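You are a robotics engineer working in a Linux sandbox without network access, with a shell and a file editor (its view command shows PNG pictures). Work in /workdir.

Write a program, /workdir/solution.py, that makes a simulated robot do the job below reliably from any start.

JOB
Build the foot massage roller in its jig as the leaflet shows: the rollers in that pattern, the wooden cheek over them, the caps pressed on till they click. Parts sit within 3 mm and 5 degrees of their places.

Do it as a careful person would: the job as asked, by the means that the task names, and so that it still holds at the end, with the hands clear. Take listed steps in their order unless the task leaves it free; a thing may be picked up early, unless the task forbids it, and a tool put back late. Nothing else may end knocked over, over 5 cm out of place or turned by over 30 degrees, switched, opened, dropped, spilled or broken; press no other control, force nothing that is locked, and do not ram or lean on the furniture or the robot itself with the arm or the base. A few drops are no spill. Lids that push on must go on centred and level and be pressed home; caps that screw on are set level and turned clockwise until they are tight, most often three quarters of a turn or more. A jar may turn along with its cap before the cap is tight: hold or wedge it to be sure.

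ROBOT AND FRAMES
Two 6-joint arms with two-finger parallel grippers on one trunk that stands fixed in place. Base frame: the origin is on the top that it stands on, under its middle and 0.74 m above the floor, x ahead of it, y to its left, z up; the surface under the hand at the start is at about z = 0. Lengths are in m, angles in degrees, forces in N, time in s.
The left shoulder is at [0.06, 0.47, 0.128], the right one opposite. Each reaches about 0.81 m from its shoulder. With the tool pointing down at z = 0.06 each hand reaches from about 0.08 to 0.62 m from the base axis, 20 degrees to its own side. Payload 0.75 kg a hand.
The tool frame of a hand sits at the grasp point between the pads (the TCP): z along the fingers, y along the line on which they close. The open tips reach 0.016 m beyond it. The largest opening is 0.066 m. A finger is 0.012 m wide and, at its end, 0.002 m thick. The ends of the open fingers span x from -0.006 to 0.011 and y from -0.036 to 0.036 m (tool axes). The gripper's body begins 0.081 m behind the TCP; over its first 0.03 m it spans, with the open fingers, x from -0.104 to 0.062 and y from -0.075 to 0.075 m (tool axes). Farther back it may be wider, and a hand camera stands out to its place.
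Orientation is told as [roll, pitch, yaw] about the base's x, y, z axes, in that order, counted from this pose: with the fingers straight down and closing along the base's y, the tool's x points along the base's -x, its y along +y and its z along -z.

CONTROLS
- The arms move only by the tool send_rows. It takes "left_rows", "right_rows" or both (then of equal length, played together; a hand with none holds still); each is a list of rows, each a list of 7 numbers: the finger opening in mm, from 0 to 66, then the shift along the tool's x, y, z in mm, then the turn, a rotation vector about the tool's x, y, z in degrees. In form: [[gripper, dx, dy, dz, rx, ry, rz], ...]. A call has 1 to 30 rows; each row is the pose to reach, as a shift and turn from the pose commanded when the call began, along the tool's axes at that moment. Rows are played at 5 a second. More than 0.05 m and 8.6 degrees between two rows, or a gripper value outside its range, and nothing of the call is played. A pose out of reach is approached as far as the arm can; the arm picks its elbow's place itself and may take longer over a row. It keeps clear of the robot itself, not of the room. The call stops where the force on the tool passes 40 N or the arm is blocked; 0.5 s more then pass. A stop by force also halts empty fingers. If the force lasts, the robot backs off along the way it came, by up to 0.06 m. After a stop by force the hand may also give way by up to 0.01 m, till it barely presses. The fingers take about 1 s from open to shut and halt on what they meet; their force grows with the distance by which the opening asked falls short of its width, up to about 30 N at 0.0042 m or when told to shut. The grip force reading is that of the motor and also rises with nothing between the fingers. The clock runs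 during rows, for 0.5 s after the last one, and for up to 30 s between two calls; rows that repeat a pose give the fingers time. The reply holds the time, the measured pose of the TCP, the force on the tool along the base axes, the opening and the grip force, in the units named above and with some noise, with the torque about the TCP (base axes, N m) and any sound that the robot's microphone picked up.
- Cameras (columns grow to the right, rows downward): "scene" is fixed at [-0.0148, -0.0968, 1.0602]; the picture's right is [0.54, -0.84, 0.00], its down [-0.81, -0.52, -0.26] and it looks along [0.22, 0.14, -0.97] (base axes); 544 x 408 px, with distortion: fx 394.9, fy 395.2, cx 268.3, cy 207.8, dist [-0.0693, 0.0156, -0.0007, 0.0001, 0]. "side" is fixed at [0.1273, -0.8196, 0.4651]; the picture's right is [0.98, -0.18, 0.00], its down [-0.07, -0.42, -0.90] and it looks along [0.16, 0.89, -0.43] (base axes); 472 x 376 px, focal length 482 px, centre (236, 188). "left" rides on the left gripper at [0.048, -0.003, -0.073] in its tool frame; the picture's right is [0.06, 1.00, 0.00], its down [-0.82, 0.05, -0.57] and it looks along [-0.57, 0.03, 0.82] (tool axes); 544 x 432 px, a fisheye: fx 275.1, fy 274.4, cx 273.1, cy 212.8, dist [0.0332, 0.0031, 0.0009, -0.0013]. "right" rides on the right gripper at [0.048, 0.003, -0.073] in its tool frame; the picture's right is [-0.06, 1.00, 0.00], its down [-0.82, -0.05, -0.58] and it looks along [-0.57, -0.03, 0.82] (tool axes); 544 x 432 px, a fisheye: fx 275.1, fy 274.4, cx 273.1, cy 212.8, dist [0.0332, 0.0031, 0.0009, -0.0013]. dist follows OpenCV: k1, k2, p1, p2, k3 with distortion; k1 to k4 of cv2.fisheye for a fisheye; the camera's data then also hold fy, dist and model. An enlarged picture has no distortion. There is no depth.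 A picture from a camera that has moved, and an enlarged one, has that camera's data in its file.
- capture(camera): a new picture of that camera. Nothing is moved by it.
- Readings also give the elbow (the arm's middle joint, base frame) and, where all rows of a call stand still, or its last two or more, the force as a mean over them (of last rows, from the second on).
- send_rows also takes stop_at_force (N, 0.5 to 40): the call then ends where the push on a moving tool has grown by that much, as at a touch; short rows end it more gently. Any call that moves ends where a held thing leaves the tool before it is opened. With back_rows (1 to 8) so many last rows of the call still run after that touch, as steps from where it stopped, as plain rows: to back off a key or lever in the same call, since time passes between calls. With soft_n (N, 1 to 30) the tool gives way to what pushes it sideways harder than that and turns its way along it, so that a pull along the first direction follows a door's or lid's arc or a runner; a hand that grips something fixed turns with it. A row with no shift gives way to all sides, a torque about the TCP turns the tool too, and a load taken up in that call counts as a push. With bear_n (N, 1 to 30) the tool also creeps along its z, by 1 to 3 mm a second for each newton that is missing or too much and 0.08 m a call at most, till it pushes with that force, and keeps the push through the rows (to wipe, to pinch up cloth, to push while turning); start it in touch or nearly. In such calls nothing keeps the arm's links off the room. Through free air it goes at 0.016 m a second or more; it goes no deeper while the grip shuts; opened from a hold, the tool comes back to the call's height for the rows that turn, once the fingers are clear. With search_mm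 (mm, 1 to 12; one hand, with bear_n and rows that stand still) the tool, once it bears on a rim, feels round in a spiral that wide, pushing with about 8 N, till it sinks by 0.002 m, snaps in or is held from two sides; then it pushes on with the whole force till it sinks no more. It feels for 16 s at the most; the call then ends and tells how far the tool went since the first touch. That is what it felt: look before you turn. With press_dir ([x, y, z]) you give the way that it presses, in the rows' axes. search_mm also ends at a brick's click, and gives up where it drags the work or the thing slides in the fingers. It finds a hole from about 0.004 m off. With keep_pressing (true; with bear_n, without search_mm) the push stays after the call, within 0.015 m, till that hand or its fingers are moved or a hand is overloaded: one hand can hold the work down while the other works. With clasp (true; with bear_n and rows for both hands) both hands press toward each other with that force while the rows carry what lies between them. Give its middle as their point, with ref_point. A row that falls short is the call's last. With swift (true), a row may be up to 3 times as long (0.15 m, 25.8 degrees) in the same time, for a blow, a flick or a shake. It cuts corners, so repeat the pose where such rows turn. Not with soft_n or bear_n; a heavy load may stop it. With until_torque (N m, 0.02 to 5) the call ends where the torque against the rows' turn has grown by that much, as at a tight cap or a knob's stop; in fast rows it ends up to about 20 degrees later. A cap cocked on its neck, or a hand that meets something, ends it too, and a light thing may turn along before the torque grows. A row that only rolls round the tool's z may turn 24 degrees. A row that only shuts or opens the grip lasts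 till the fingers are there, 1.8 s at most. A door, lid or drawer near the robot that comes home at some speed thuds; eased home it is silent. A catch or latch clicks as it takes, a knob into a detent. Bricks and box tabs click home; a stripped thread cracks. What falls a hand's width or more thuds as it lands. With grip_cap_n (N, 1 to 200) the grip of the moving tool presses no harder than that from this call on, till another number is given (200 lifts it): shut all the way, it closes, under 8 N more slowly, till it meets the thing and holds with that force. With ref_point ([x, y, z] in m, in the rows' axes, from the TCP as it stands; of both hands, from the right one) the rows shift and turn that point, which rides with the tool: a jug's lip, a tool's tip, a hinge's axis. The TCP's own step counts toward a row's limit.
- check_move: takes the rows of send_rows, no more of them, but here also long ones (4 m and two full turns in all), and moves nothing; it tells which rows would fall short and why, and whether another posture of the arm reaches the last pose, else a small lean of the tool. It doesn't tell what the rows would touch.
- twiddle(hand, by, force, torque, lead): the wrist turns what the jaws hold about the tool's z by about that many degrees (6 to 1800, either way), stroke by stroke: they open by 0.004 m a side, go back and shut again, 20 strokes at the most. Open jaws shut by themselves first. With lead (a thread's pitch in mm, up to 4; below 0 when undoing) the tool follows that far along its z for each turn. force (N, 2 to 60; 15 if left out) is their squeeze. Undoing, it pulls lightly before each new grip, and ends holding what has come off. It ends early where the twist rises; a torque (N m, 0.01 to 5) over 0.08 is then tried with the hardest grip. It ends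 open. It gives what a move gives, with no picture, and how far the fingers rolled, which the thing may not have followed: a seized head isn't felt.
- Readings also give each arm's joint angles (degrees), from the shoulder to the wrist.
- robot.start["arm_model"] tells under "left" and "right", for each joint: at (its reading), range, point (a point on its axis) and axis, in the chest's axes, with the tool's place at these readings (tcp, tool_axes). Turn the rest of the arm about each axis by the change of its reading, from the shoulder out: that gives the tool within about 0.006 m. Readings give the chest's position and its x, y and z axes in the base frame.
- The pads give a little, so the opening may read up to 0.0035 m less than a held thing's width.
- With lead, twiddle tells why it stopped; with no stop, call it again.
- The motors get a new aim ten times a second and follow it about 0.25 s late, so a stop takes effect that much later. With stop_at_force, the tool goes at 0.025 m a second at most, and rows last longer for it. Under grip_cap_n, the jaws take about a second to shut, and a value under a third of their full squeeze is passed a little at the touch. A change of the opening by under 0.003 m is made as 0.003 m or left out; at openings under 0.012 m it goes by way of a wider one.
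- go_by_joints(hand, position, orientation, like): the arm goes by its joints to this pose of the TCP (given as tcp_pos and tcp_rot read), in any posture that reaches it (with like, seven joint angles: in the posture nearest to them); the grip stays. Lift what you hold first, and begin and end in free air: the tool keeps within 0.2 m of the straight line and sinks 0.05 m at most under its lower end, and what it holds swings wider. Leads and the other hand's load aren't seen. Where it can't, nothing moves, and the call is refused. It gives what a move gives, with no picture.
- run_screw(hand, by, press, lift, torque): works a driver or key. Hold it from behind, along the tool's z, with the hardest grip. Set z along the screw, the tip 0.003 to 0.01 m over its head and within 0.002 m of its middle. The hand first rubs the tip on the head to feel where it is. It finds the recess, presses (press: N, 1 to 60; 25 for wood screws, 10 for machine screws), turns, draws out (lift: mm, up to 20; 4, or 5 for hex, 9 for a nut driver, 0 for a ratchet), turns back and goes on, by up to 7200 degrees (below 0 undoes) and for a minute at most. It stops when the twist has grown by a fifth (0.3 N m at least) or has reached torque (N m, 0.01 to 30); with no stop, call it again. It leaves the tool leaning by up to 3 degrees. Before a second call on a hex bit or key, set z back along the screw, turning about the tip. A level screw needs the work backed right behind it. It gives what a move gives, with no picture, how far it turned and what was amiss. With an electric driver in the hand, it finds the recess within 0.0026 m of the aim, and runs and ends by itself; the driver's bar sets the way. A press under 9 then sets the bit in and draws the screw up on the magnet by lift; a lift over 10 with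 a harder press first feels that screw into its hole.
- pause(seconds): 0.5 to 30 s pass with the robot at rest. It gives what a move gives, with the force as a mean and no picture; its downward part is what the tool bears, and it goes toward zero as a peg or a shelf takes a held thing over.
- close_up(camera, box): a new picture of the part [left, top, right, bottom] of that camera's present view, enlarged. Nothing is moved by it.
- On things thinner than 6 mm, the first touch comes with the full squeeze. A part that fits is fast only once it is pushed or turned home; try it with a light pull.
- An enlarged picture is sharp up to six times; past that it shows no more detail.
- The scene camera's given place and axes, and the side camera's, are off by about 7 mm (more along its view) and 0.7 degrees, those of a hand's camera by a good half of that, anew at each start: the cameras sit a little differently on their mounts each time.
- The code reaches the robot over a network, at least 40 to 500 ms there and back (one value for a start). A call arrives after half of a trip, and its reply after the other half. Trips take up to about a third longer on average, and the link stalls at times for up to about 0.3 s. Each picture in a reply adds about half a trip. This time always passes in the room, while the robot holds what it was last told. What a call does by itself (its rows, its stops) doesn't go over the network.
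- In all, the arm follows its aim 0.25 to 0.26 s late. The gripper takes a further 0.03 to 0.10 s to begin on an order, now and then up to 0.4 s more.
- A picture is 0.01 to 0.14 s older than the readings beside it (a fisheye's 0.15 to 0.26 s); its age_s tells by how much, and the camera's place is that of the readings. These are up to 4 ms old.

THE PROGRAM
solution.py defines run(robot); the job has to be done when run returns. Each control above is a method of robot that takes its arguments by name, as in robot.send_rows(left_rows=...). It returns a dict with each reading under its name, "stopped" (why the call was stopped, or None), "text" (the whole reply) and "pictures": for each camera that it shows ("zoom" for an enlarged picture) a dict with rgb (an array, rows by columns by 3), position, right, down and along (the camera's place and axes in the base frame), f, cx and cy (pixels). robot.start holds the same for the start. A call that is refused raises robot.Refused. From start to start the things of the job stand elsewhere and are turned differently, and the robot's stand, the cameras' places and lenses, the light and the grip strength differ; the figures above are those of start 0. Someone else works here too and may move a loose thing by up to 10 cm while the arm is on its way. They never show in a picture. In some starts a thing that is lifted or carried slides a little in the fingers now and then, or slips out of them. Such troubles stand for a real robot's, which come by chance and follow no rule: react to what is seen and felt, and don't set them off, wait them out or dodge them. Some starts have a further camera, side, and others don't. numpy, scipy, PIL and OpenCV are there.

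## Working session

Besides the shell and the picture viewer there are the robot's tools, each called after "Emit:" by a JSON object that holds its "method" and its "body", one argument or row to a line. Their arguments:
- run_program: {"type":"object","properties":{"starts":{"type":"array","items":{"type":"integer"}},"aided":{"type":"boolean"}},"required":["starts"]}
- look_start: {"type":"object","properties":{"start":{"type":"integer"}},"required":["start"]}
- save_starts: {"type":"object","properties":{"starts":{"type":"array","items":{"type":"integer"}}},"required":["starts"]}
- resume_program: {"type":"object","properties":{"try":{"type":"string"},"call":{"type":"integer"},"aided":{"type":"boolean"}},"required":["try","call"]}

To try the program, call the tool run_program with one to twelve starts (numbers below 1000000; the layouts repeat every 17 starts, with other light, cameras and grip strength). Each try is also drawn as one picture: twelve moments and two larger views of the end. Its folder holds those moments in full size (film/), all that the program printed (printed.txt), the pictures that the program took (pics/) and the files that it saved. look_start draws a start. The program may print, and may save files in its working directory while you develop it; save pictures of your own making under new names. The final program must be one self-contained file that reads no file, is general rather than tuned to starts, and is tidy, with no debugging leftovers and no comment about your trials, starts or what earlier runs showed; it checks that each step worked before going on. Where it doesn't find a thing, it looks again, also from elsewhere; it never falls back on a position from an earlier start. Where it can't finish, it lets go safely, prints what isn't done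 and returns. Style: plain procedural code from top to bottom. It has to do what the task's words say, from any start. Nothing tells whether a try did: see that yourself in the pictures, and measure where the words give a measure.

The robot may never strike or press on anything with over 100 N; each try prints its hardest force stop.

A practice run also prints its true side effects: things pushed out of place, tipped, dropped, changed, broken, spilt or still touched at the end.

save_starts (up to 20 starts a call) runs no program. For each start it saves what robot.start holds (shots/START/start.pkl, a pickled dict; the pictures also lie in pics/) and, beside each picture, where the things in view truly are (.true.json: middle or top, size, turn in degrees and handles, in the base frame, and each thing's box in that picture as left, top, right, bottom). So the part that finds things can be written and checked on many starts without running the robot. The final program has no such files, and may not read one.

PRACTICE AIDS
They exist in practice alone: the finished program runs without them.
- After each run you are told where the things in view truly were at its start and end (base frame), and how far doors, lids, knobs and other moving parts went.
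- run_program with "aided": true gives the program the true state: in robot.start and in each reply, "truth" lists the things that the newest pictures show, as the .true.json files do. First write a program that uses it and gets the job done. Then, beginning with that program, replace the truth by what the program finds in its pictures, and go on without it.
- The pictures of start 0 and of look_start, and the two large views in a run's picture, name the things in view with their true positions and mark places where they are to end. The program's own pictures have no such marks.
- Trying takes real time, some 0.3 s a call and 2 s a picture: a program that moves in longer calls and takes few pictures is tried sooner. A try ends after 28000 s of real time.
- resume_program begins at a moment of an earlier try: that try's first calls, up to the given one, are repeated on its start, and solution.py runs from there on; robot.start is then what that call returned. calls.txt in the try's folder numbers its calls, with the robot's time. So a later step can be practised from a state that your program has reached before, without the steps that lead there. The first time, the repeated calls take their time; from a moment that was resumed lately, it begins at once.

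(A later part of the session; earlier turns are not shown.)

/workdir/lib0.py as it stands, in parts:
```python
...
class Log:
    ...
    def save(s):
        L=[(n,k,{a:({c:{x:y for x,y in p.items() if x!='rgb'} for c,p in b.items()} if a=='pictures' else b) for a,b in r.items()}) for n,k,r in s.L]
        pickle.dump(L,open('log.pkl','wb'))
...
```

View /tmp/left_rod.png

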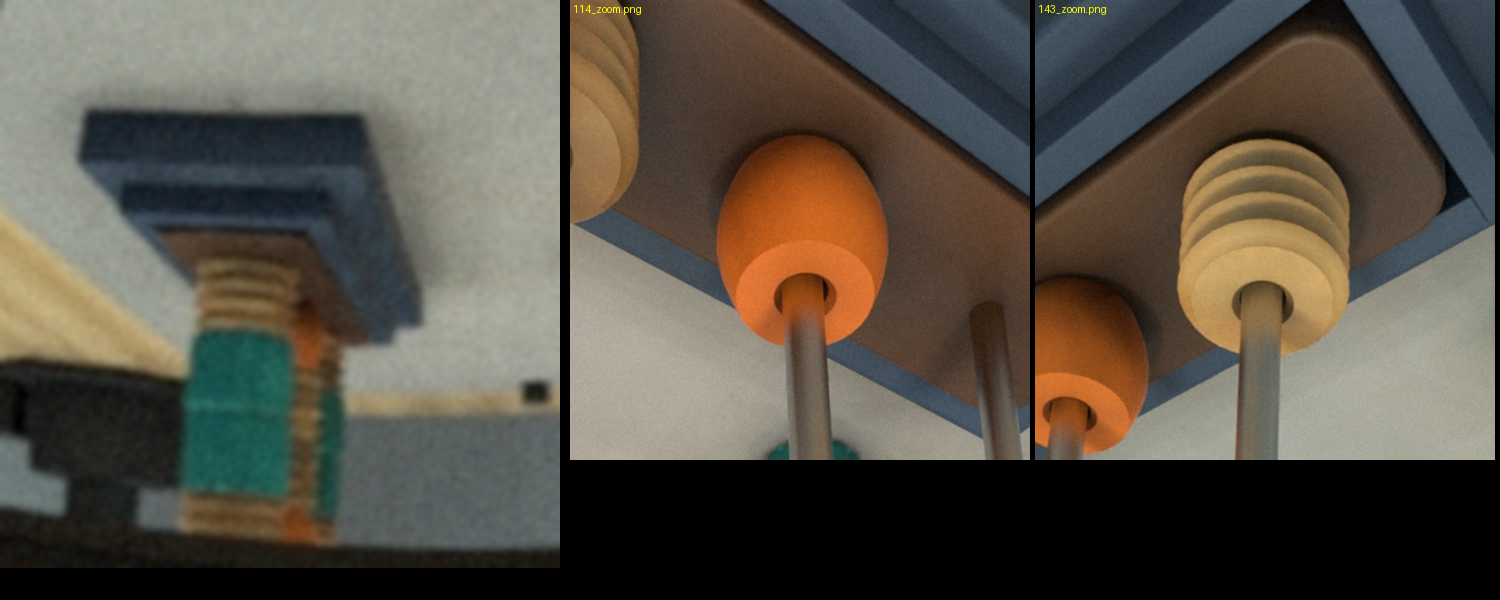

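View /tmp/sheet_51031.png

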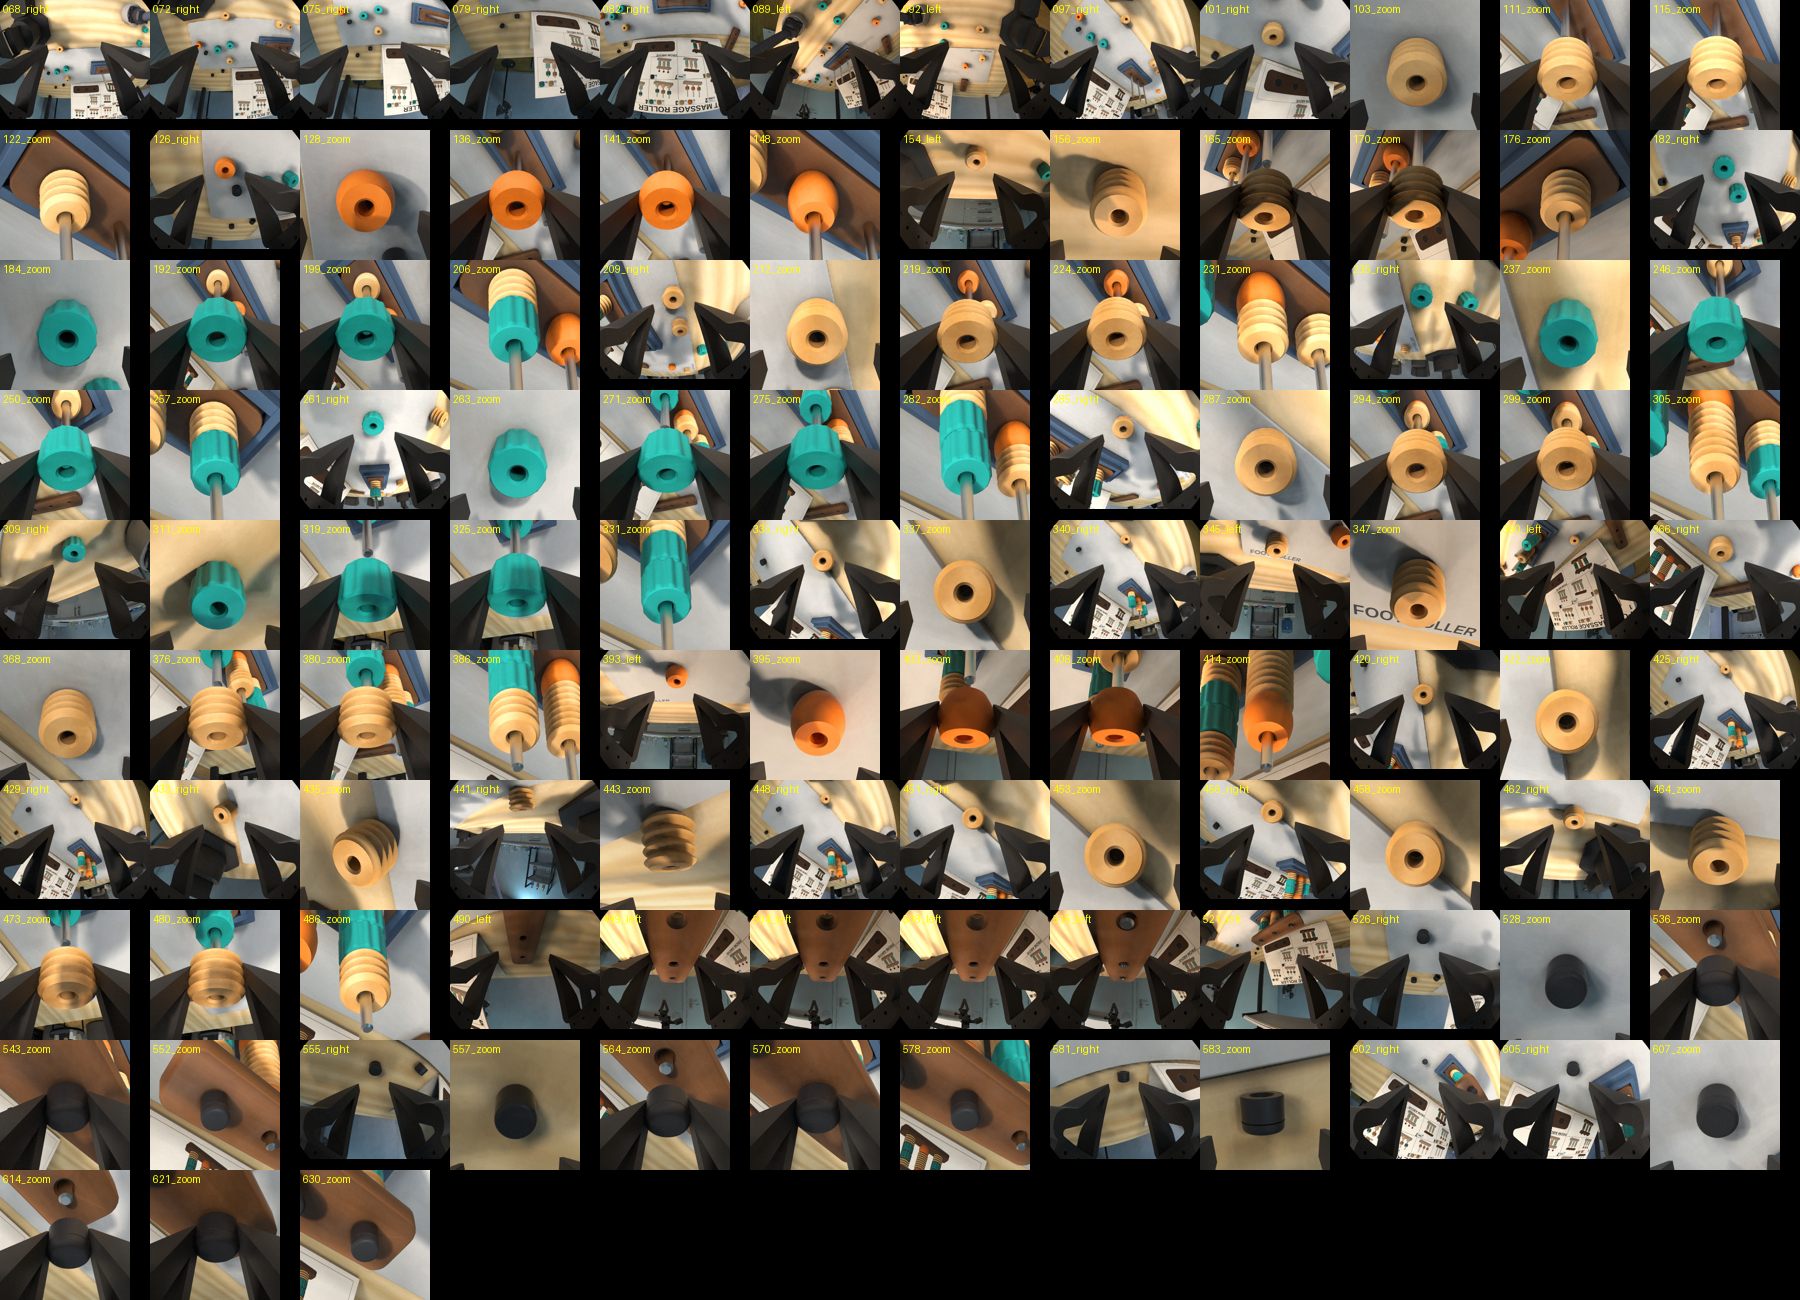

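Emit:
{"method": "run_program", "body": {
  "starts": [68020,68023,68027,68032,68033,68031,85031,68028,85020,85023,85032,85033]
}}

```text
start 68020: the program ran to its end; ended at 814 s after 475 calls; force stops 0; side effects: none; picture: runs/018_start68020/film.png
truly, at the start (base frame, m): ridged wooden roller middle [0.079, 0.287, 0.013], turned 131.0 degrees; orange barrel roller middle [0.153, -0.076, 0.013], turned 23.0 degrees; ridged wooden roller middle [0.306, 0.406, 0.021], turned 125.0 degrees; teal fluted roller middle [0.344, 0.216, 0.021], turned -64.0 degrees; ridged wooden roller middle [0.572, -0.257, 0.013], turned -108.0 degrees; teal fluted roller middle [0.086, 0.166, 0.013], turned 158.0 degrees; teal fluted roller middle [0.215, -0.183, 0.021], turned 107.0 degrees; ridged wooden roller middle [0.278, 0.342, 0.021], turned -142.0 degrees; teal fluted roller middle [0.195, 0.087, 0.021], turned -27.0 degrees; ridged wooden roller middle [0.395, -0.166, 0.021], turned 73.0 degrees; orange barrel roller middle [0.209, 0.409, 0.021], turned -143.0 degrees; ridged wooden roller middle [0.234, -0.376, 0.021], turned -86.0 degrees; dark wooden cheek middle [0.411, 0.366, 0.015], turned 84.0 degrees; black end cap middle [0.34, -0.122, 0.016], turned 16.0 degrees; black end cap middle [0.264, -0.128, 0.016], turned 158.0 degrees; black end cap middle [0.315, -0.333, 0.016], turned 142.0 degrees
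truly, at the end (base frame, m): ridged wooden roller middle [0.3, 0.029, 0.107], turned 152.0 degrees; orange barrel roller middle [0.3, 0.029, 0.055], turned -19.0 degrees; ridged wooden roller middle [0.3, 0.085, 0.133], turned 73.0 degrees; teal fluted roller middle [0.3, 0.085, 0.107], turned -86.0 degrees; ridged wooden roller middle [0.299, -0.025, 0.133], turned -67.0 degrees; teal fluted roller middle [0.3, 0.085, 0.081], turned -176.0 degrees; teal fluted roller middle [0.299, -0.026, 0.081], turned 117.0 degrees; ridged wooden roller middle [0.301, 0.085, 0.055], turned 144.0 degrees; teal fluted roller middle [0.299, -0.025, 0.107], turned -32.0 degrees; ridged wooden roller middle [0.3, 0.031, 0.081], turned 6.0 degrees; orange barrel roller middle [0.3, 0.03, 0.133], turned 169.0 degrees; ridged wooden roller middle [0.3, -0.025, 0.055], turned -97.0 degrees; dark wooden cheek middle [0.3, 0.03, 0.153], turned 90.0 degrees; black end cap middle [0.3, 0.085, 0.169], turned -14.0 degrees; black end cap middle [0.3, 0.03, 0.169], turned 105.0 degrees; black end cap middle [0.3, -0.025, 0.169], turned 161.0 degrees
The foot massage roller is built.

start 68023: the program ran to its end; ended at 891 s after 474 calls; force stops 0; side effects: none; picture: runs/018_start68023/film.png
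truly, at the start (base frame, m): ridged wooden roller middle [0.358, 0.254, 0.021], turned 2.0 degrees; orange barrel roller middle [0.219, -0.127, 0.021], turned -102.0 degrees; ridged wooden roller middle [0.142, -0.103, 0.013], turned 24.0 degrees; teal fluted roller middle [0.562, 0.256, 0.013], turned -161.0 degrees; ridged wooden roller middle [0.199, -0.23, 0.021], turned 88.0 degrees; teal fluted roller middle [0.412, 0.14, 0.021], turned 134.0 degrees; teal fluted roller middle [0.285, -0.323, 0.021], turned 0.0 degrees; ridged wooden roller middle [0.181, 0.335, 0.021], turned -139.0 degrees; teal fluted roller middle [0.385, 0.056, 0.021], turned -125.0 degrees; ridged wooden roller middle [0.402, -0.038, 0.021], turned 119.0 degrees; orange barrel roller middle [0.196, 0.106, 0.021], turned -167.0 degrees; ridged wooden roller middle [0.023, -0.161, 0.013], turned 120.0 degrees; dark wooden cheek middle [0.373, 0.409, 0.015], turned 150.0 degrees; black end cap middle [0.395, -0.357, 0.016], turned -96.0 degrees; black end cap middle [0.505, -0.263, 0.008], turned -132.0 degrees; black end cap middle [0.196, -0.36, 0.016], turned -1.0 degrees
truly, at the end (base frame, m): ridged wooden roller middle [0.3, 0.085, 0.055], turned -4.0 degrees; orange barrel roller middle [0.301, 0.03, 0.055], turned -92.0 degrees; ridged wooden roller middle [0.3, 0.029, 0.081], turned 54.0 degrees; teal fluted roller middle [0.3, 0.085, 0.107], turned 126.0 degrees; ridged wooden roller middle [0.3, -0.026, 0.055], turned 82.0 degrees; teal fluted roller middle [0.3, 0.084, 0.081], turned 124.0 degrees; teal fluted roller middle [0.301, -0.025, 0.081], turned 40.0 degrees; ridged wooden roller middle [0.3, 0.084, 0.133], turned -148.0 degrees; teal fluted roller middle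 [0.301, -0.025, 0.107], turned -53.0 degrees; ridged wooden roller middle [0.3, 0.029, 0.107], turned 66.0 degrees; orange barrel roller middle [0.299, 0.03, 0.133], turned -170.0 degrees; ridged wooden roller middle [0.301, -0.025, 0.133], turned 83.0 degrees; dark wooden cheek middle [0.3, 0.03, 0.153], turned 90.0 degrees; black end cap middle [0.3, 0.03, 0.169], turned -61.0 degrees; black end cap middle [0.3, 0.085, 0.169], turned 174.0 degrees; black end cap middle [0.3, -0.025, 0.169], turned 120.0 degrees
The foot massage roller is built.

start 68027: the program ran to its end; ended at 798 s after 445 calls; force stops 0; side effects: none; picture: runs/018_start68027/film.png
truly, at the start (base frame, m): ridged wooden roller middle [0.219, 0.149, 0.021], turned 75.0 degrees; orange barrel roller middle [0.177, -0.251, 0.021], turned 117.0 degrees; ridged wooden roller middle [0.21, 0.416, 0.021], turned 25.0 degrees; teal fluted roller middle [0.128, 0.306, 0.013], turned 152.0 degrees; ridged wooden roller middle [0.109, -0.072, 0.013], turned 9.0 degrees; teal fluted roller middle [0.244, 0.217, 0.021], turned -132.0 degrees; teal fluted roller middle [0.381, -0.091, 0.021], turned -155.0 degrees; ridged wooden roller middle [0.334, 0.188, 0.021], turned -102.0 degrees; teal fluted roller middle [0.205, -0.098, 0.021], turned -28.0 degrees; ridged wooden roller middle [0.489, -0.254, 0.013], turned 7.0 degrees; orange barrel roller middle [0.397, 0.243, 0.021], turned 42.0 degrees; ridged wooden roller middle [0.28, -0.329, 0.021], turned 171.0 degrees; dark wooden cheek middle [0.373, 0.415, 0.015], turned 38.0 degrees; black end cap middle [0.276, -0.379, 0.016], turned 158.0 degrees; black end cap middle [0.244, -0.281, 0.016], turned -75.0 degrees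; black end cap middle [0.439, -0.366, 0.016], turned -82.0 degrees
truly, at the end (base frame, m): ridged wooden roller middle [0.3, 0.03, 0.107], turned 18.0 degrees; orange barrel roller middle [0.299, 0.03, 0.055], turned 127.0 degrees; ridged wooden roller middle [0.3, 0.085, 0.133], turned -27.0 degrees; teal fluted roller middle [0.3, 0.085, 0.107], turned 115.0 degrees; ridged wooden roller middle [0.3, 0.029, 0.081], turned 97.0 degrees; teal fluted roller middle [0.3, 0.085, 0.081], turned -126.0 degrees; teal fluted roller middle [0.299, -0.024, 0.107], turned -99.0 degrees; ridged wooden roller middle [0.3, 0.085, 0.055], turned -104.0 degrees; teal fluted roller middle [0.3, -0.026, 0.081], turned -23.0 degrees; ridged wooden roller middle [0.3, -0.025, 0.133], turned -20.0 degrees; orange barrel roller middle [0.299, 0.03, 0.133], turned 17.0 degrees; ridged wooden roller middle [0.299, -0.025, 0.055], turned -176.0 degrees; dark wooden cheek middle [0.299, 0.03, 0.153], turned -90.0 degrees; black end cap middle [0.3, -0.025, 0.169], turned -171.0 degrees; black end cap middle [0.3, 0.085, 0.169], turned -173.0 degrees; black end cap middle [0.3, 0.03, 0.169], turned -53.0 degrees
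The foot massage roller is built.

start 68032: the program ran to its end; ended at 758 s after 439 calls; force stops 0; side effects: none; picture: runs/018_start68032/film.png
truly, at the start (base frame, m): ridged wooden roller middle [0.116, 0.229, 0.013], turned -62.0 degrees; orange barrel roller middle [0.279, -0.211, 0.021], turned 136.0 degrees; ridged wooden roller middle [0.134, 0.292, 0.013], turned 14.0 degrees; teal fluted roller middle [0.412, 0.11, 0.021], turned 68.0 degrees; ridged wooden roller middle [0.42, -0.26, 0.021], turned -116.0 degrees; teal fluted roller middle [0.34, 0.182, 0.021], turned 169.0 degrees; teal fluted roller middle [0.213, -0.052, 0.021], turned -156.0 degrees; ridged wooden roller middle [0.227, 0.303, 0.021], turned -70.0 degrees; teal fluted roller middle [0.213, -0.214, 0.021], turned 63.0 degrees; ridged wooden roller middle [0.265, -0.365, 0.021], turned -157.0 degrees; orange barrel roller middle [0.242, 0.181, 0.021], turned -47.0 degrees; ridged wooden roller middle [0.434, -0.339, 0.021], turned -51.0 degrees; dark wooden cheek middle [0.407, 0.385, 0.015], turned -111.0 degrees; black end cap middle [0.186, 0.053, 0.016], turned 89.0 degrees; black end cap middle [0.379, -0.073, 0.016], turned 145.0 degrees; black end cap middle [0.084, -0.249, 0.008], turned -139.0 degrees
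truly, at the end (base frame, m): ridged wooden roller middle [0.301, 0.029, 0.107], turned -39.0 degrees; orange barrel roller middle [0.3, 0.029, 0.055], turned -160.0 degrees; ridged wooden roller middle [0.3, 0.084, 0.055], turned 39.0 degrees; teal fluted roller middle [0.3, 0.084, 0.081], turned 97.0 degrees; ridged wooden roller middle [0.301, 0.03, 0.081], turned -39.0 degrees; teal fluted roller middle [0.301, 0.084, 0.107], turned -165.0 degrees; teal fluted roller middle [0.3, -0.026, 0.107], turned -77.0 degrees; ridged wooden roller middle [0.301, 0.084, 0.133], turned -88.0 degrees; teal fluted roller middle [0.3, -0.025, 0.081], turned 73.0 degrees; ridged wooden roller middle [0.3, -0.026, 0.055], turned -133.0 degrees; orange barrel roller middle [0.3, 0.029, 0.133], turned -74.0 degrees; ridged wooden roller middle [0.3, -0.026, 0.133], turned -8.0 degrees; dark wooden cheek middle [0.3, 0.029, 0.153], turned -90.0 degrees; black end cap middle [0.3, 0.084, 0.169], turned 89.0 degrees; black end cap middle [0.3, 0.029, 0.169], turned 3.0 degrees; black end cap middle [0.3, -0.026, 0.169], turned -157.0 degrees
The foot massage roller is built.

start 68033: the program ran to its end; ended at 830 s after 492 calls; force stops 0; side effects: none; picture: runs/018_start68033/film.png
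truly, at the start (base frame, m): ridged wooden roller middle [0.217, 0.123, 0.021], turned 70.0 degrees; orange barrel roller middle [0.18, -0.091, 0.021], turned -170.0 degrees; ridged wooden roller middle [0.247, 0.4, 0.021], turned 18.0 degrees; teal fluted roller middle [0.177, 0.182, 0.021], turned -143.0 degrees; ridged wooden roller middle [0.295, -0.334, 0.021], turned 0.0 degrees; teal fluted roller middle [0.33, 0.405, 0.021], turned 37.0 degrees; teal fluted roller middle [0.222, -0.364, 0.021], turned 175.0 degrees; ridged wooden roller middle [0.182, 0.404, 0.021], turned -167.0 degrees; teal fluted roller middle [0.227, -0.295, 0.021], turned -138.0 degrees; ridged wooden roller middle [0.204, -0.019, 0.021], turned -84.0 degrees; orange barrel roller middle [0.417, 0.281, 0.021], turned -148.0 degrees; ridged wooden roller middle [0.097, -0.111, 0.013], turned -22.0 degrees; dark wooden cheek middle [0.407, 0.078, 0.015], turned 87.0 degrees; black end cap middle [0.343, -0.344, 0.016], turned -153.0 degrees; black end cap middle [0.547, -0.276, 0.008], turned 31.0 degrees; black end cap middle [0.436, -0.217, 0.016], turned 180.0 degrees
truly, at the end (base frame, m): ridged wooden roller middle [0.3, 0.029, 0.107], turned 10.0 degrees; orange barrel roller middle [0.301, 0.029, 0.055], turned -162.0 degrees; ridged wooden roller middle [0.301, 0.084, 0.055], turned -17.0 degrees; teal fluted roller middle [0.3, 0.084, 0.081], turned -132.0 degrees; ridged wooden roller middle [0.301, -0.026, 0.055], turned 63.0 degrees; teal fluted roller middle [0.3, 0.084, 0.107], turned -10.0 degrees; teal fluted roller middle [0.301, -0.026, 0.081], turned 154.0 degrees; ridged wooden roller middle [0.301, 0.084, 0.133], turned 82.0 degrees; teal fluted roller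 middle [0.301, -0.025, 0.107], turned -144.0 degrees; ridged wooden roller middle [0.3, 0.029, 0.081], turned -106.0 degrees; orange barrel roller middle [0.3, 0.03, 0.133], turned -172.0 degrees; ridged wooden roller middle [0.301, -0.025, 0.133], turned -50.0 degrees; dark wooden cheek middle [0.3, 0.029, 0.153], turned 90.0 degrees; black end cap middle [0.3, -0.026, 0.169], turned -110.0 degrees; black end cap middle [0.3, 0.029, 0.169], turned -17.0 degrees; black end cap middle [0.3, 0.084, 0.169], turned 156.0 degrees
The foot massage roller is built.

start 68031: the program ran to its end; ended at 992 s after 480 calls; force stops 0; side effects: none; picture: runs/018_start68031/film.png
truly, at the start (base frame, m): ridged wooden roller middle [0.077, 0.277, 0.013], turned 28.0 degrees; orange barrel roller middle [0.279, -0.461, 0.021], turned 136.0 degrees; ridged wooden roller middle [0.222, 0.299, 0.021], turned 7.0 degrees; teal fluted roller middle [0.063, 0.123, 0.013], turned -166.0 degrees; ridged wooden roller middle [0.189, -0.088, 0.021], turned -95.0 degrees; teal fluted roller middle [0.145, 0.105, 0.013], turned 79.0 degrees; teal fluted roller middle [0.31, -0.375, 0.021], turned 25.0 degrees; ridged wooden roller middle [0.193, -0.022, 0.021], turned 113.0 degrees; teal fluted roller middle [0.291, -0.318, 0.021], turned 116.0 degrees; ridged wooden roller middle [0.165, -0.33, 0.018], turned -125.0 degrees; orange barrel roller middle [0.279, 0.213, 0.021], turned -132.0 degrees; ridged wooden roller middle [0.377, -0.321, 0.021], turned 27.0 degrees; dark wooden cheek middle [0.49, 0.19, 0.012], turned -9.0 degrees; black end cap middle [0.328, -0.437, 0.016], turned -18.0 degrees; black end cap middle [0.463, -0.364, 0.01], turned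 92.0 degrees; black end cap middle [0.498, -0.433, 0.008], turned 43.0 degrees
truly, at the end (base frame, m): ridged wooden roller middle [0.301, -0.015, 0.055], turned -174.0 degrees; orange barrel roller middle [0.3, -0.071, 0.055], turned -145.0 degrees; ridged wooden roller middle [0.3, -0.015, 0.133], turned -3.0 degrees; teal fluted roller middle [0.3, -0.015, 0.107], turned 119.0 degrees; ridged wooden roller middle [0.3, -0.071, 0.081], turned -100.0 degrees; teal fluted roller middle [0.301, -0.015, 0.081], turned 57.0 degrees; teal fluted roller middle [0.3, -0.126, 0.081], turned -16.0 degrees; ridged wooden roller middle [0.3, -0.07, 0.107], turned 130.0 degrees; teal fluted roller middle [0.301, -0.125, 0.107], turned 134.0 degrees; ridged wooden roller middle [0.3, -0.125, 0.133], turned -68.0 degrees; orange barrel roller middle [0.301, -0.07, 0.133], turned -32.0 degrees; ridged wooden roller middle [0.3, -0.126, 0.055], turned 37.0 degrees; dark wooden cheek middle [0.3, -0.07, 0.153], turned -90.0 degrees; black end cap middle [0.3, -0.125, 0.169], turned 26.0 degrees; black end cap middle [0.3, -0.015, 0.169], turned -28.0 degrees; black end cap middle [0.3, -0.07, 0.169], turned 85.0 degrees
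The foot massage roller is built.

start 85031: the program ran to its end; ended at 833 s after 474 calls; force stops 0; side effects: none; picture: runs/018_start85031/film.png
truly, at the start (base frame, m): ridged wooden roller middle [0.077, 0.277, 0.013], turned 28.0 degrees; orange barrel roller middle [0.279, -0.461, 0.021], turned 136.0 degrees; ridged wooden roller middle [0.222, 0.299, 0.021], turned 7.0 degrees; teal fluted roller middle [0.063, 0.123, 0.013], turned -166.0 degrees; ridged wooden roller middle [0.189, -0.088, 0.021], turned -95.0 degrees; teal fluted roller middle [0.145, 0.105, 0.013], turned 79.0 degrees; teal fluted roller middle [0.31, -0.375, 0.021], turned 25.0 degrees; ridged wooden roller middle [0.193, -0.022, 0.021], turned 113.0 degrees; teal fluted roller middle [0.291, -0.318, 0.021], turned 116.0 degrees; ridged wooden roller middle [0.165, -0.33, 0.018], turned -125.0 degrees; orange barrel roller middle [0.279, 0.213, 0.021], turned -132.0 degrees; ridged wooden roller middle [0.377, -0.321, 0.021], turned 27.0 degrees; dark wooden cheek middle [0.49, 0.19, 0.012], turned -9.0 degrees; black end cap middle [0.328, -0.437, 0.016], turned -18.0 degrees; black end cap middle [0.463, -0.364, 0.01], turned 92.0 degrees; black end cap middle [0.498, -0.433, 0.008], turned 43.0 degrees
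truly, at the end (base frame, m): ridged wooden roller middle [0.3, -0.015, 0.055], turned -175.0 degrees; orange barrel roller middle [0.301, -0.07, 0.055], turned -172.0 degrees; ridged wooden roller middle [0.3, -0.014, 0.133], turned -7.0 degrees; teal fluted roller middle [0.301, -0.015, 0.107], turned 118.0 degrees; ridged wooden roller middle [0.3, -0.07, 0.081], turned -107.0 degrees; teal fluted roller middle [0.3, -0.015, 0.081], turned 61.0 degrees; teal fluted roller middle [0.299, -0.125, 0.081], turned 136.0 degrees; ridged wooden roller middle [0.3, -0.07, 0.107], turned 127.0 degrees; teal fluted roller middle [0.3, -0.125, 0.107], turned 142.0 degrees; ridged wooden roller middle [0.3, -0.125, 0.055], turned 93.0 degrees; orange barrel roller middle [0.3, -0.07, 0.133], turned -32.0 degrees; ridged wooden roller middle [0.3, -0.125, 0.133], turned 36.0 degrees; dark wooden cheek middle [0.3, -0.07, 0.153], turned -90.0 degrees; black end cap middle [0.3, -0.125, 0.169], turned 19.0 degrees; black end cap middle [0.3, -0.015, 0.169], turned -14.0 degrees; black end cap middle [0.3, -0.07, 0.169], turned 76.0 degrees
The foot massage roller is built.

start 68028: the program ran to its end; ended at 942 s after 474 calls; force stops 0; side effects: none; picture: runs/018_start68028/film.png
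truly, at the start (base frame, m): ridged wooden roller middle [0.193, 0.229, 0.021], turned 61.0 degrees; orange barrel roller middle [0.38, -0.162, 0.021], turned -150.0 degrees; ridged wooden roller middle [0.206, -0.095, 0.021], turned 147.0 degrees; teal fluted roller middle [0.307, 0.39, 0.021], turned 38.0 degrees; ridged wooden roller middle [0.302, -0.381, 0.021], turned 149.0 degrees; teal fluted roller middle [0.424, 0.337, 0.021], turned 80.0 degrees; teal fluted roller middle [0.207, -0.297, 0.021], turned -32.0 degrees; ridged wooden roller middle [0.261, 0.196, 0.021], turned -139.0 degrees; teal fluted roller middle [0.441, -0.289, 0.021], turned 18.0 degrees; ridged wooden roller middle [0.223, -0.163, 0.021], turned -71.0 degrees; orange barrel roller middle [0.156, 0.362, 0.016], turned 105.0 degrees; ridged wooden roller middle [0.326, -0.297, 0.021], turned 94.0 degrees; dark wooden cheek middle [0.181, 0.075, 0.015], turned -78.0 degrees; black end cap middle [0.547, -0.23, 0.008], turned 36.0 degrees; black end cap middle [0.247, -0.215, 0.016], turned -73.0 degrees; black end cap middle [0.477, -0.196, 0.008], turned -9.0 degrees
truly, at the end (base frame, m): ridged wooden roller middle [0.3, 0.085, 0.133], turned 66.0 degrees; orange barrel roller middle [0.301, 0.03, 0.055], turned -131.0 degrees; ridged wooden roller middle [0.301, 0.03, 0.107], turned -144.0 degrees; teal fluted roller middle [0.301, 0.085, 0.107], turned -4.0 degrees; ridged wooden roller middle [0.3, -0.024, 0.055], turned -176.0 degrees; teal fluted roller middle [0.301, 0.085, 0.081], turned 20.0 degrees; teal fluted roller middle [0.301, -0.025, 0.081], turned -33.0 degrees; ridged wooden roller middle [0.301, 0.085, 0.055], turned -160.0 degrees; teal fluted roller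 middle [0.301, -0.025, 0.107], turned 51.0 degrees; ridged wooden roller middle [0.301, 0.03, 0.081], turned -86.0 degrees; orange barrel roller middle [0.3, 0.03, 0.133], turned 165.0 degrees; ridged wooden roller middle [0.3, -0.025, 0.133], turned 129.0 degrees; dark wooden cheek middle [0.3, 0.029, 0.153], turned -90.0 degrees; black end cap middle [0.3, -0.025, 0.169], turned 73.0 degrees; black end cap middle [0.3, 0.03, 0.169], turned -77.0 degrees; black end cap middle [0.301, 0.085, 0.169], turned 21.0 degrees
The foot massage roller is built.

start 85020: the program ran to its end; ended at 765 s after 443 calls; force stops 0; side effects: none; picture: runs/018_start85020/film.png
truly, at the start (base frame, m): ridged wooden roller middle [0.079, 0.287, 0.013], turned 131.0 degrees; orange barrel roller middle [0.153, -0.076, 0.013], turned 23.0 degrees; ridged wooden roller middle [0.306, 0.406, 0.021], turned 125.0 degrees; teal fluted roller middle [0.344, 0.216, 0.021], turned -64.0 degrees; ridged wooden roller middle [0.572, -0.257, 0.013], turned -108.0 degrees; teal fluted roller middle [0.086, 0.166, 0.013], turned 158.0 degrees; teal fluted roller middle [0.215, -0.183, 0.021], turned 107.0 degrees; ridged wooden roller middle [0.278, 0.342, 0.021], turned -142.0 degrees; teal fluted roller middle [0.195, 0.087, 0.021], turned -27.0 degrees; ridged wooden roller middle [0.395, -0.166, 0.021], turned 73.0 degrees; orange barrel roller middle [0.209, 0.409, 0.021], turned -143.0 degrees; ridged wooden roller middle [0.234, -0.376, 0.021], turned -86.0 degrees; dark wooden cheek middle [0.411, 0.366, 0.015], turned 84.0 degrees; black end cap middle [0.34, -0.122, 0.016], turned 16.0 degrees; black end cap middle [0.264, -0.128, 0.016], turned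 158.0 degrees; black end cap middle [0.315, -0.333, 0.016], turned 142.0 degrees
truly, at the end (base frame, m): ridged wooden roller middle [0.299, 0.03, 0.107], turned 32.0 degrees; orange barrel roller middle [0.3, 0.029, 0.055], turned -1.0 degrees; ridged wooden roller middle [0.3, 0.084, 0.133], turned 75.0 degrees; teal fluted roller middle [0.3, 0.084, 0.107], turned -83.0 degrees; ridged wooden roller middle [0.3, -0.026, 0.133], turned -66.0 degrees; teal fluted roller middle [0.299, 0.084, 0.081], turned -177.0 degrees; teal fluted roller middle [0.3, -0.025, 0.081], turned 94.0 degrees; ridged wooden roller middle [0.3, 0.084, 0.055], turned 137.0 degrees; teal fluted roller middle [0.3, -0.026, 0.107], turned -17.0 degrees; ridged wooden roller middle [0.3, 0.029, 0.081], turned 88.0 degrees; orange barrel roller middle [0.299, 0.029, 0.133], turned 173.0 degrees; ridged wooden roller middle [0.3, -0.026, 0.055], turned -51.0 degrees; dark wooden cheek middle [0.3, 0.03, 0.153], turned 90.0 degrees; black end cap middle [0.3, 0.085, 0.169], turned -18.0 degrees; black end cap middle [0.3, 0.03, 0.169], turned 113.0 degrees; black end cap middle [0.3, -0.025, 0.169], turned 169.0 degrees
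The foot massage roller is built.

start 85023: the program ran to its end; ended at 844 s after 462 calls; force stops 0; side effects: none; picture: runs/018_start85023/film.png
truly, at the start (base frame, m): ridged wooden roller middle [0.358, 0.254, 0.021], turned 2.0 degrees; orange barrel roller middle [0.219, -0.127, 0.021], turned -102.0 degrees; ridged wooden roller middle [0.142, -0.103, 0.013], turned 24.0 degrees; teal fluted roller middle [0.562, 0.256, 0.013], turned -161.0 degrees; ridged wooden roller middle [0.199, -0.23, 0.021], turned 88.0 degrees; teal fluted roller middle [0.412, 0.14, 0.021], turned 134.0 degrees; teal fluted roller middle [0.285, -0.323, 0.021], turned 0.0 degrees; ridged wooden roller middle [0.181, 0.335, 0.021], turned -139.0 degrees; teal fluted roller middle [0.385, 0.056, 0.021], turned -125.0 degrees; ridged wooden roller middle [0.402, -0.038, 0.021], turned 119.0 degrees; orange barrel roller middle [0.196, 0.106, 0.021], turned -167.0 degrees; ridged wooden roller middle [0.023, -0.161, 0.013], turned 120.0 degrees; dark wooden cheek middle [0.373, 0.409, 0.015], turned 150.0 degrees; black end cap middle [0.395, -0.357, 0.016], turned -96.0 degrees; black end cap middle [0.505, -0.263, 0.008], turned -132.0 degrees; black end cap middle [0.196, -0.36, 0.016], turned -1.0 degrees
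truly, at the end (base frame, m): ridged wooden roller middle [0.3, 0.085, 0.055], turned -17.0 degrees; orange barrel roller middle [0.3, 0.03, 0.055], turned -81.0 degrees; ridged wooden roller middle [0.3, 0.03, 0.081], turned 54.0 degrees; teal fluted roller middle [0.3, 0.085, 0.107], turned 161.0 degrees; ridged wooden roller middle [0.3, -0.024, 0.055], turned 82.0 degrees; teal fluted roller middle [0.3, 0.085, 0.081], turned 128.0 degrees; teal fluted roller middle [0.3, -0.024, 0.081], turned 37.0 degrees; ridged wooden roller middle [0.3, 0.084, 0.133], turned -141.0 degrees; teal fluted roller middle [0.3, -0.024, 0.107], turned -53.0 degrees; ridged wooden roller middle [0.3, 0.03, 0.107], turned 96.0 degrees; orange barrel roller middle [0.299, 0.03, 0.133], turned -173.0 degrees; ridged wooden roller middle [0.3, -0.025, 0.133], turned 83.0 degrees; dark wooden cheek middle [0.299, 0.03, 0.153], turned 90.0 degrees; black end cap middle [0.3, 0.03, 0.169], turned -47.0 degrees; black end cap middle [0.3, 0.085, 0.169], turned 167.0 degrees; black end cap middle [0.3, -0.025, 0.169], turned 119.0 degrees
The foot massage roller is built.

start 85032: the program ran to its end; ended at 762 s after 448 calls; force stops 0; side effects: none; picture: runs/018_start85032/film.png
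truly, at the start (base frame, m): ridged wooden roller middle [0.116, 0.229, 0.013], turned -62.0 degrees; orange barrel roller middle [0.279, -0.211, 0.021], turned 136.0 degrees; ridged wooden roller middle [0.134, 0.292, 0.013], turned 14.0 degrees; teal fluted roller middle [0.412, 0.11, 0.021], turned 68.0 degrees; ridged wooden roller middle [0.42, -0.26, 0.021], turned -116.0 degrees; teal fluted roller middle [0.34, 0.182, 0.021], turned 169.0 degrees; teal fluted roller middle [0.213, -0.052, 0.021], turned -156.0 degrees; ridged wooden roller middle [0.227, 0.303, 0.021], turned -70.0 degrees; teal fluted roller middle [0.213, -0.214, 0.021], turned 63.0 degrees; ridged wooden roller middle [0.265, -0.365, 0.021], turned -157.0 degrees; orange barrel roller middle [0.242, 0.181, 0.021], turned -47.0 degrees; ridged wooden roller middle [0.434, -0.339, 0.021], turned -51.0 degrees; dark wooden cheek middle [0.407, 0.385, 0.015], turned -111.0 degrees; black end cap middle [0.186, 0.053, 0.016], turned 89.0 degrees; black end cap middle [0.379, -0.073, 0.016], turned 145.0 degrees; black end cap middle [0.084, -0.249, 0.008], turned -139.0 degrees
truly, at the end (base frame, m): ridged wooden roller middle [0.299, 0.029, 0.107], turned -52.0 degrees; orange barrel roller middle [0.3, 0.029, 0.055], turned -177.0 degrees; ridged wooden roller middle [0.3, 0.084, 0.055], turned 22.0 degrees; teal fluted roller middle [0.3, 0.084, 0.081], turned 50.0 degrees; ridged wooden roller middle [0.3, 0.029, 0.081], turned -79.0 degrees; teal fluted roller middle [0.3, 0.084, 0.107], turned -168.0 degrees; teal fluted roller middle [0.3, -0.026, 0.107], turned 147.0 degrees; ridged wooden roller middle [0.3, 0.085, 0.133], turned -95.0 degrees; teal fluted roller middle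 [0.3, -0.025, 0.081], turned 54.0 degrees; ridged wooden roller middle [0.3, -0.025, 0.055], turned -124.0 degrees; orange barrel roller middle [0.3, 0.029, 0.133], turned -21.0 degrees; ridged wooden roller middle [0.3, -0.025, 0.133], turned -22.0 degrees; dark wooden cheek middle [0.299, 0.03, 0.153], turned -90.0 degrees; black end cap middle [0.3, 0.085, 0.169], turned 94.0 degrees; black end cap middle [0.3, 0.03, 0.169], turned -5.0 degrees; black end cap middle [0.3, -0.025, 0.169], turned -170.0 degrees
The foot massage roller is built.

start 85033: the program ran to its end; ended at 867 s after 445 calls; force stops 0; side effects: none; picture: runs/018_start85033/film.png
truly, at the start (base frame, m): ridged wooden roller middle [0.217, 0.123, 0.021], turned 70.0 degrees; orange barrel roller middle [0.18, -0.091, 0.021], turned -170.0 degrees; ridged wooden roller middle [0.247, 0.4, 0.021], turned 18.0 degrees; teal fluted roller middle [0.177, 0.182, 0.021], turned -143.0 degrees; ridged wooden roller middle [0.295, -0.334, 0.021], turned 0.0 degrees; teal fluted roller middle [0.33, 0.405, 0.021], turned 37.0 degrees; teal fluted roller middle [0.222, -0.364, 0.021], turned 175.0 degrees; ridged wooden roller middle [0.182, 0.404, 0.021], turned -167.0 degrees; teal fluted roller middle [0.227, -0.295, 0.021], turned -138.0 degrees; ridged wooden roller middle [0.204, -0.019, 0.021], turned -84.0 degrees; orange barrel roller middle [0.417, 0.281, 0.021], turned -148.0 degrees; ridged wooden roller middle [0.097, -0.111, 0.013], turned -22.0 degrees; dark wooden cheek middle [0.407, 0.078, 0.015], turned 87.0 degrees; black end cap middle [0.343, -0.344, 0.016], turned -153.0 degrees; black end cap middle [0.547, -0.276, 0.008], turned 31.0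 degrees; black end cap middle [0.436, -0.217, 0.016], turned 180.0 degrees
truly, at the end (base frame, m): ridged wooden roller middle [0.299, 0.029, 0.107], turned 9.0 degrees; orange barrel roller middle [0.3, 0.029, 0.055], turned -147.0 degrees; ridged wooden roller middle [0.299, 0.085, 0.055], turned -23.0 degrees; teal fluted roller middle [0.299, 0.085, 0.081], turned -127.0 degrees; ridged wooden roller middle [0.3, -0.025, 0.055], turned 36.0 degrees; teal fluted roller middle [0.299, 0.084, 0.107], turned -8.0 degrees; teal fluted roller middle [0.3, -0.025, 0.081], turned 148.0 degrees; ridged wooden roller middle [0.3, 0.084, 0.133], turned 110.0 degrees; teal fluted roller middle [0.3, -0.026, 0.107], turned -144.0 degrees; ridged wooden roller middle [0.3, 0.03, 0.081], turned -122.0 degrees; ridged wooden roller middle [0.299, -0.026, 0.133], turned -52.0 degrees; dark wooden cheek middle [0.299, 0.029, 0.153], turned 90.0 degrees; black end cap middle [0.3, -0.026, 0.169], turned -161.0 degrees; black end cap middle [0.3, 0.029, 0.169], turned -22.0 degrees; black end cap middle [0.299, 0.084, 0.169], turned 158.0 degrees
The foot massage roller is built.
```

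```bash
cd /workdir && python3 - <<'E'
from PIL import Image, ImageDraw
import glob,os
fs=sorted(glob.glob('runs/018_start85033/pics/*.png'))
fs=fs[-30:]
W,H=260,200
im=Image.new('RGB',(W*6,H*5))
for i,f in enumerate(fs):
    a=Image.open(f).convert('RGB'); a.thumbnail((W,H)); ImageDraw.Draw(a).text((3,3),os.path.basename(f),fill=(255,255,0))
    im.paste(a,((i%6)*W,(i//6)*H))
im.save('/tmp/sheet_85033.png')
E
md5sum solution.py runs/018_*/solution.py | awk '{print $1}' | sort | uniq -c
```

```text
     13 942b346b2bad25a25570cdbeff06f6f5
```

View /tmp/sheet_85033.png

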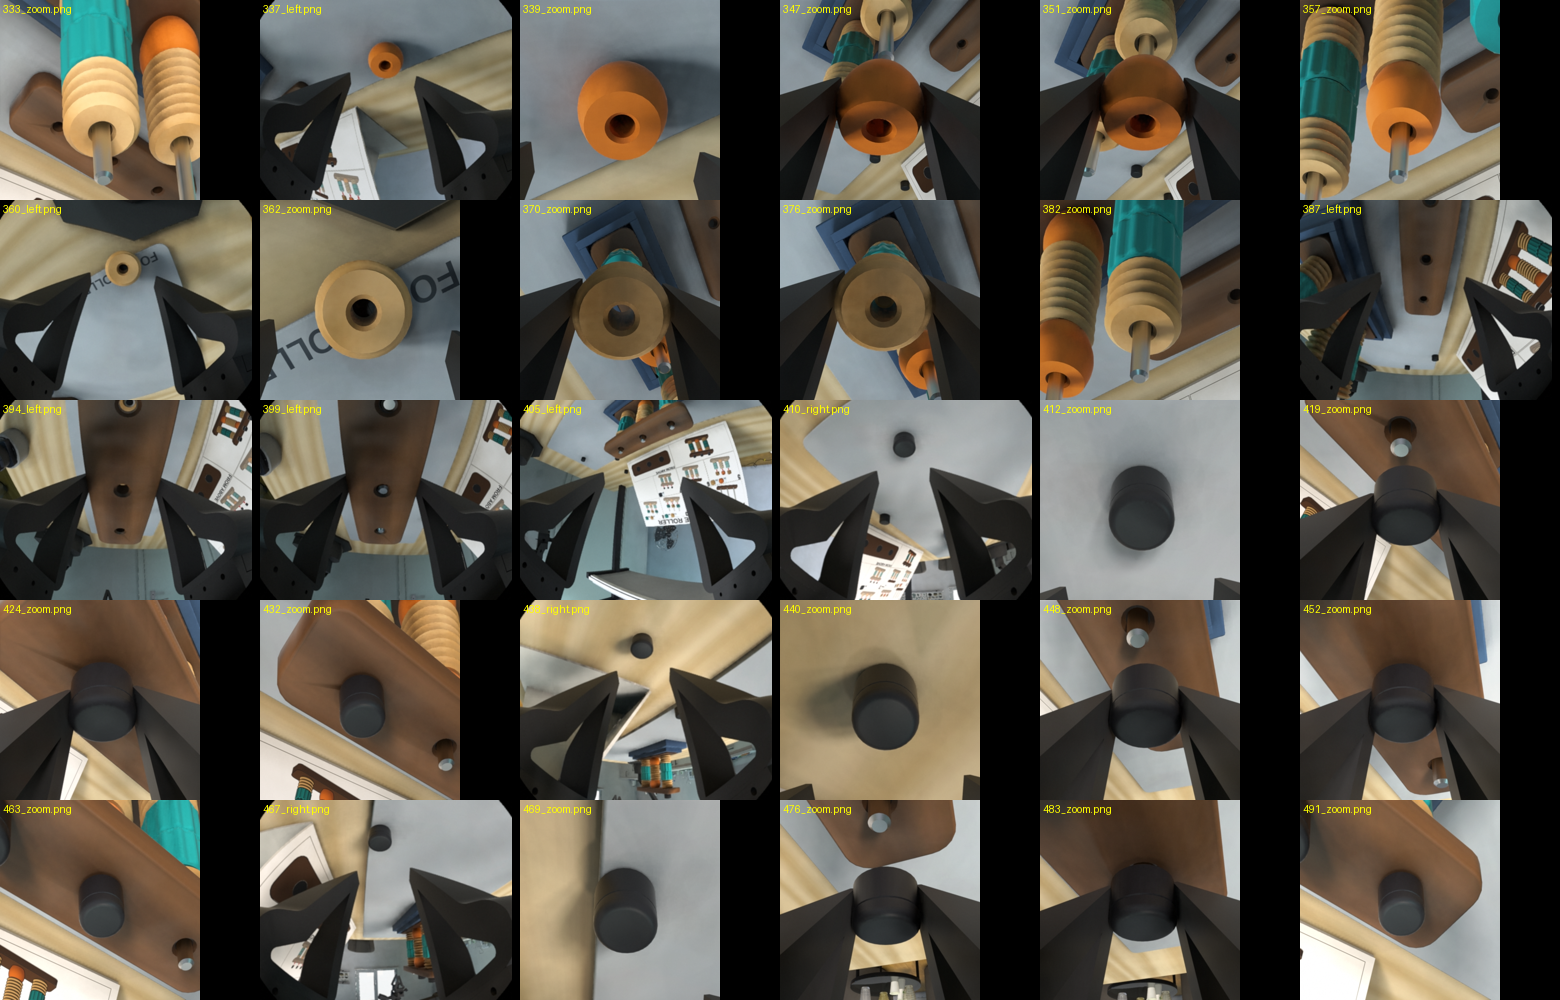

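View /workdir/runs/018_start85033/film.png

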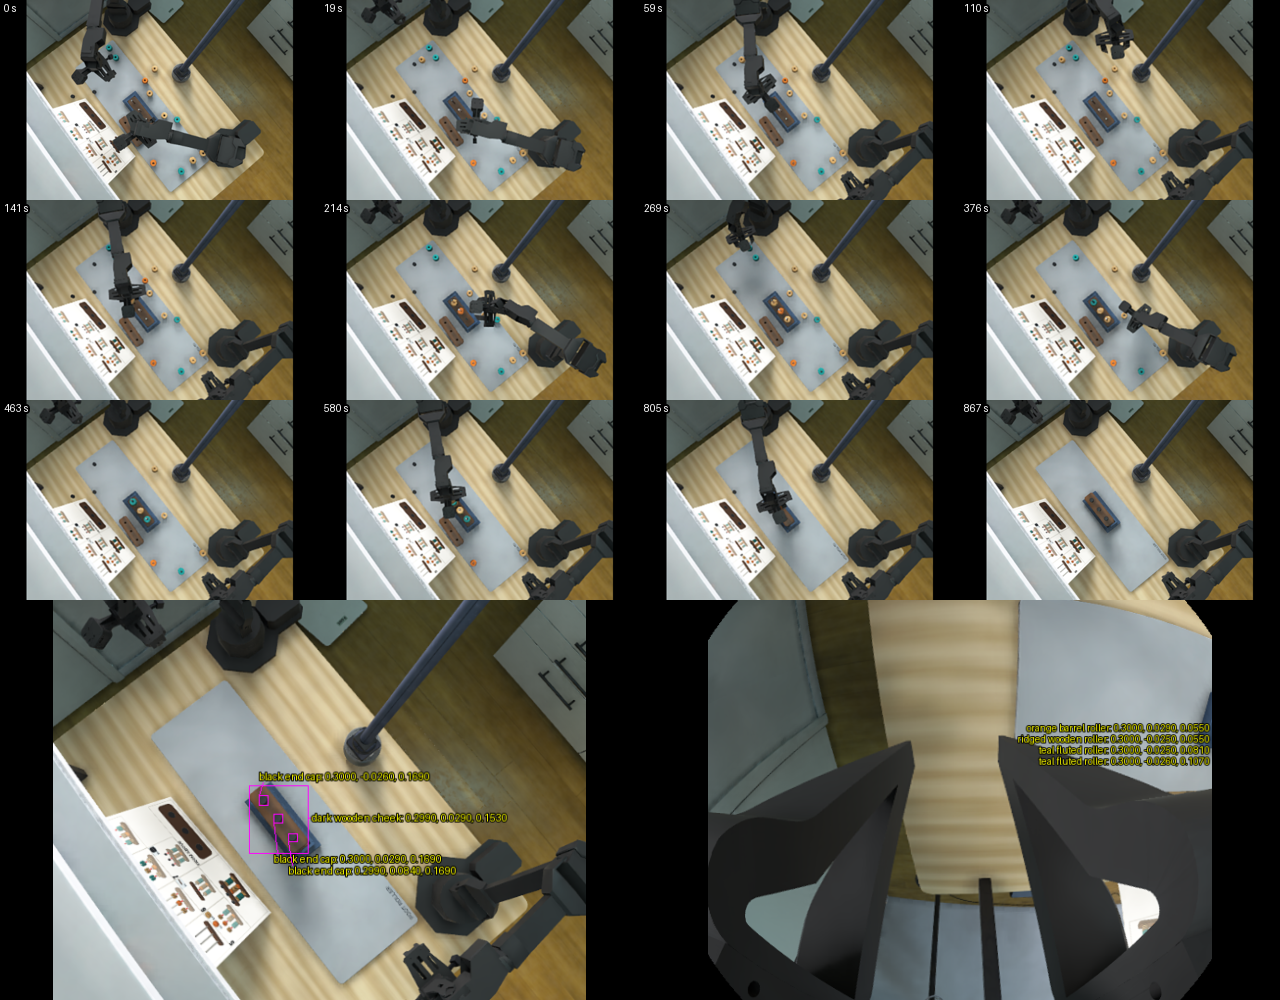

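```bash
cd /workdir && python3 - <<'E'
from PIL import Image, ImageDraw
import glob,os
for d in sorted(glob.glob('runs/01[78]_*')):
    fs=glob.glob(d+'/pics/*.png')
    print(d, len([f for f in fs if 'zoom' in f]), len([f for f in fs if 'zoom' not in f]))
for name in ['018_start68033','017_start51028','017_start51021','018_start68020']:
    fs=sorted(glob.glob('runs/'+name+'/pics/*.png'))[20:]
    W,H=150,130
    cols=12
    im=Image.new('RGB',(W*cols,H*((len(fs)+cols-1)//cols)))
    for i,f in enumerate(fs):
        a=Image.open(f).convert('RGB'); a.thumbnail((W,H)); ImageDraw.Draw(a).text((3,3),os.path.basename(f)[:-4],fill=(255,255,0))
        im.paste(a,((i%cols)*W,(i//cols)*H))
    im.save('/tmp/sheet_'+name[-5:]+'.png')
E
```

```text
runs/017_start51017 61 40
runs/017_start51018 63 45
runs/017_start51019 60 38
runs/017_start51021 62 43
runs/017_start51022 62 41
runs/017_start51024 61 38
runs/017_start51025 60 40
runs/017_start51026 62 38
runs/017_start51028 67 47
runs/017_start51029 60 38
runs/017_start51030 60 41
runs/017_start51031 68 63
runs/018_start68020 62 43
runs/018_start68023 60 45
runs/018_start68027 61 40
runs/018_start68028 62 43
runs/018_start68031 63 44
runs/018_start68032 60 41
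runs/018_start68033 60 45
runs/018_start85020 60 38
runs/018_start85023 61 42
runs/018_start85031 61 42
runs/018_start85032 61 40
runs/018_start85033 60 40
```

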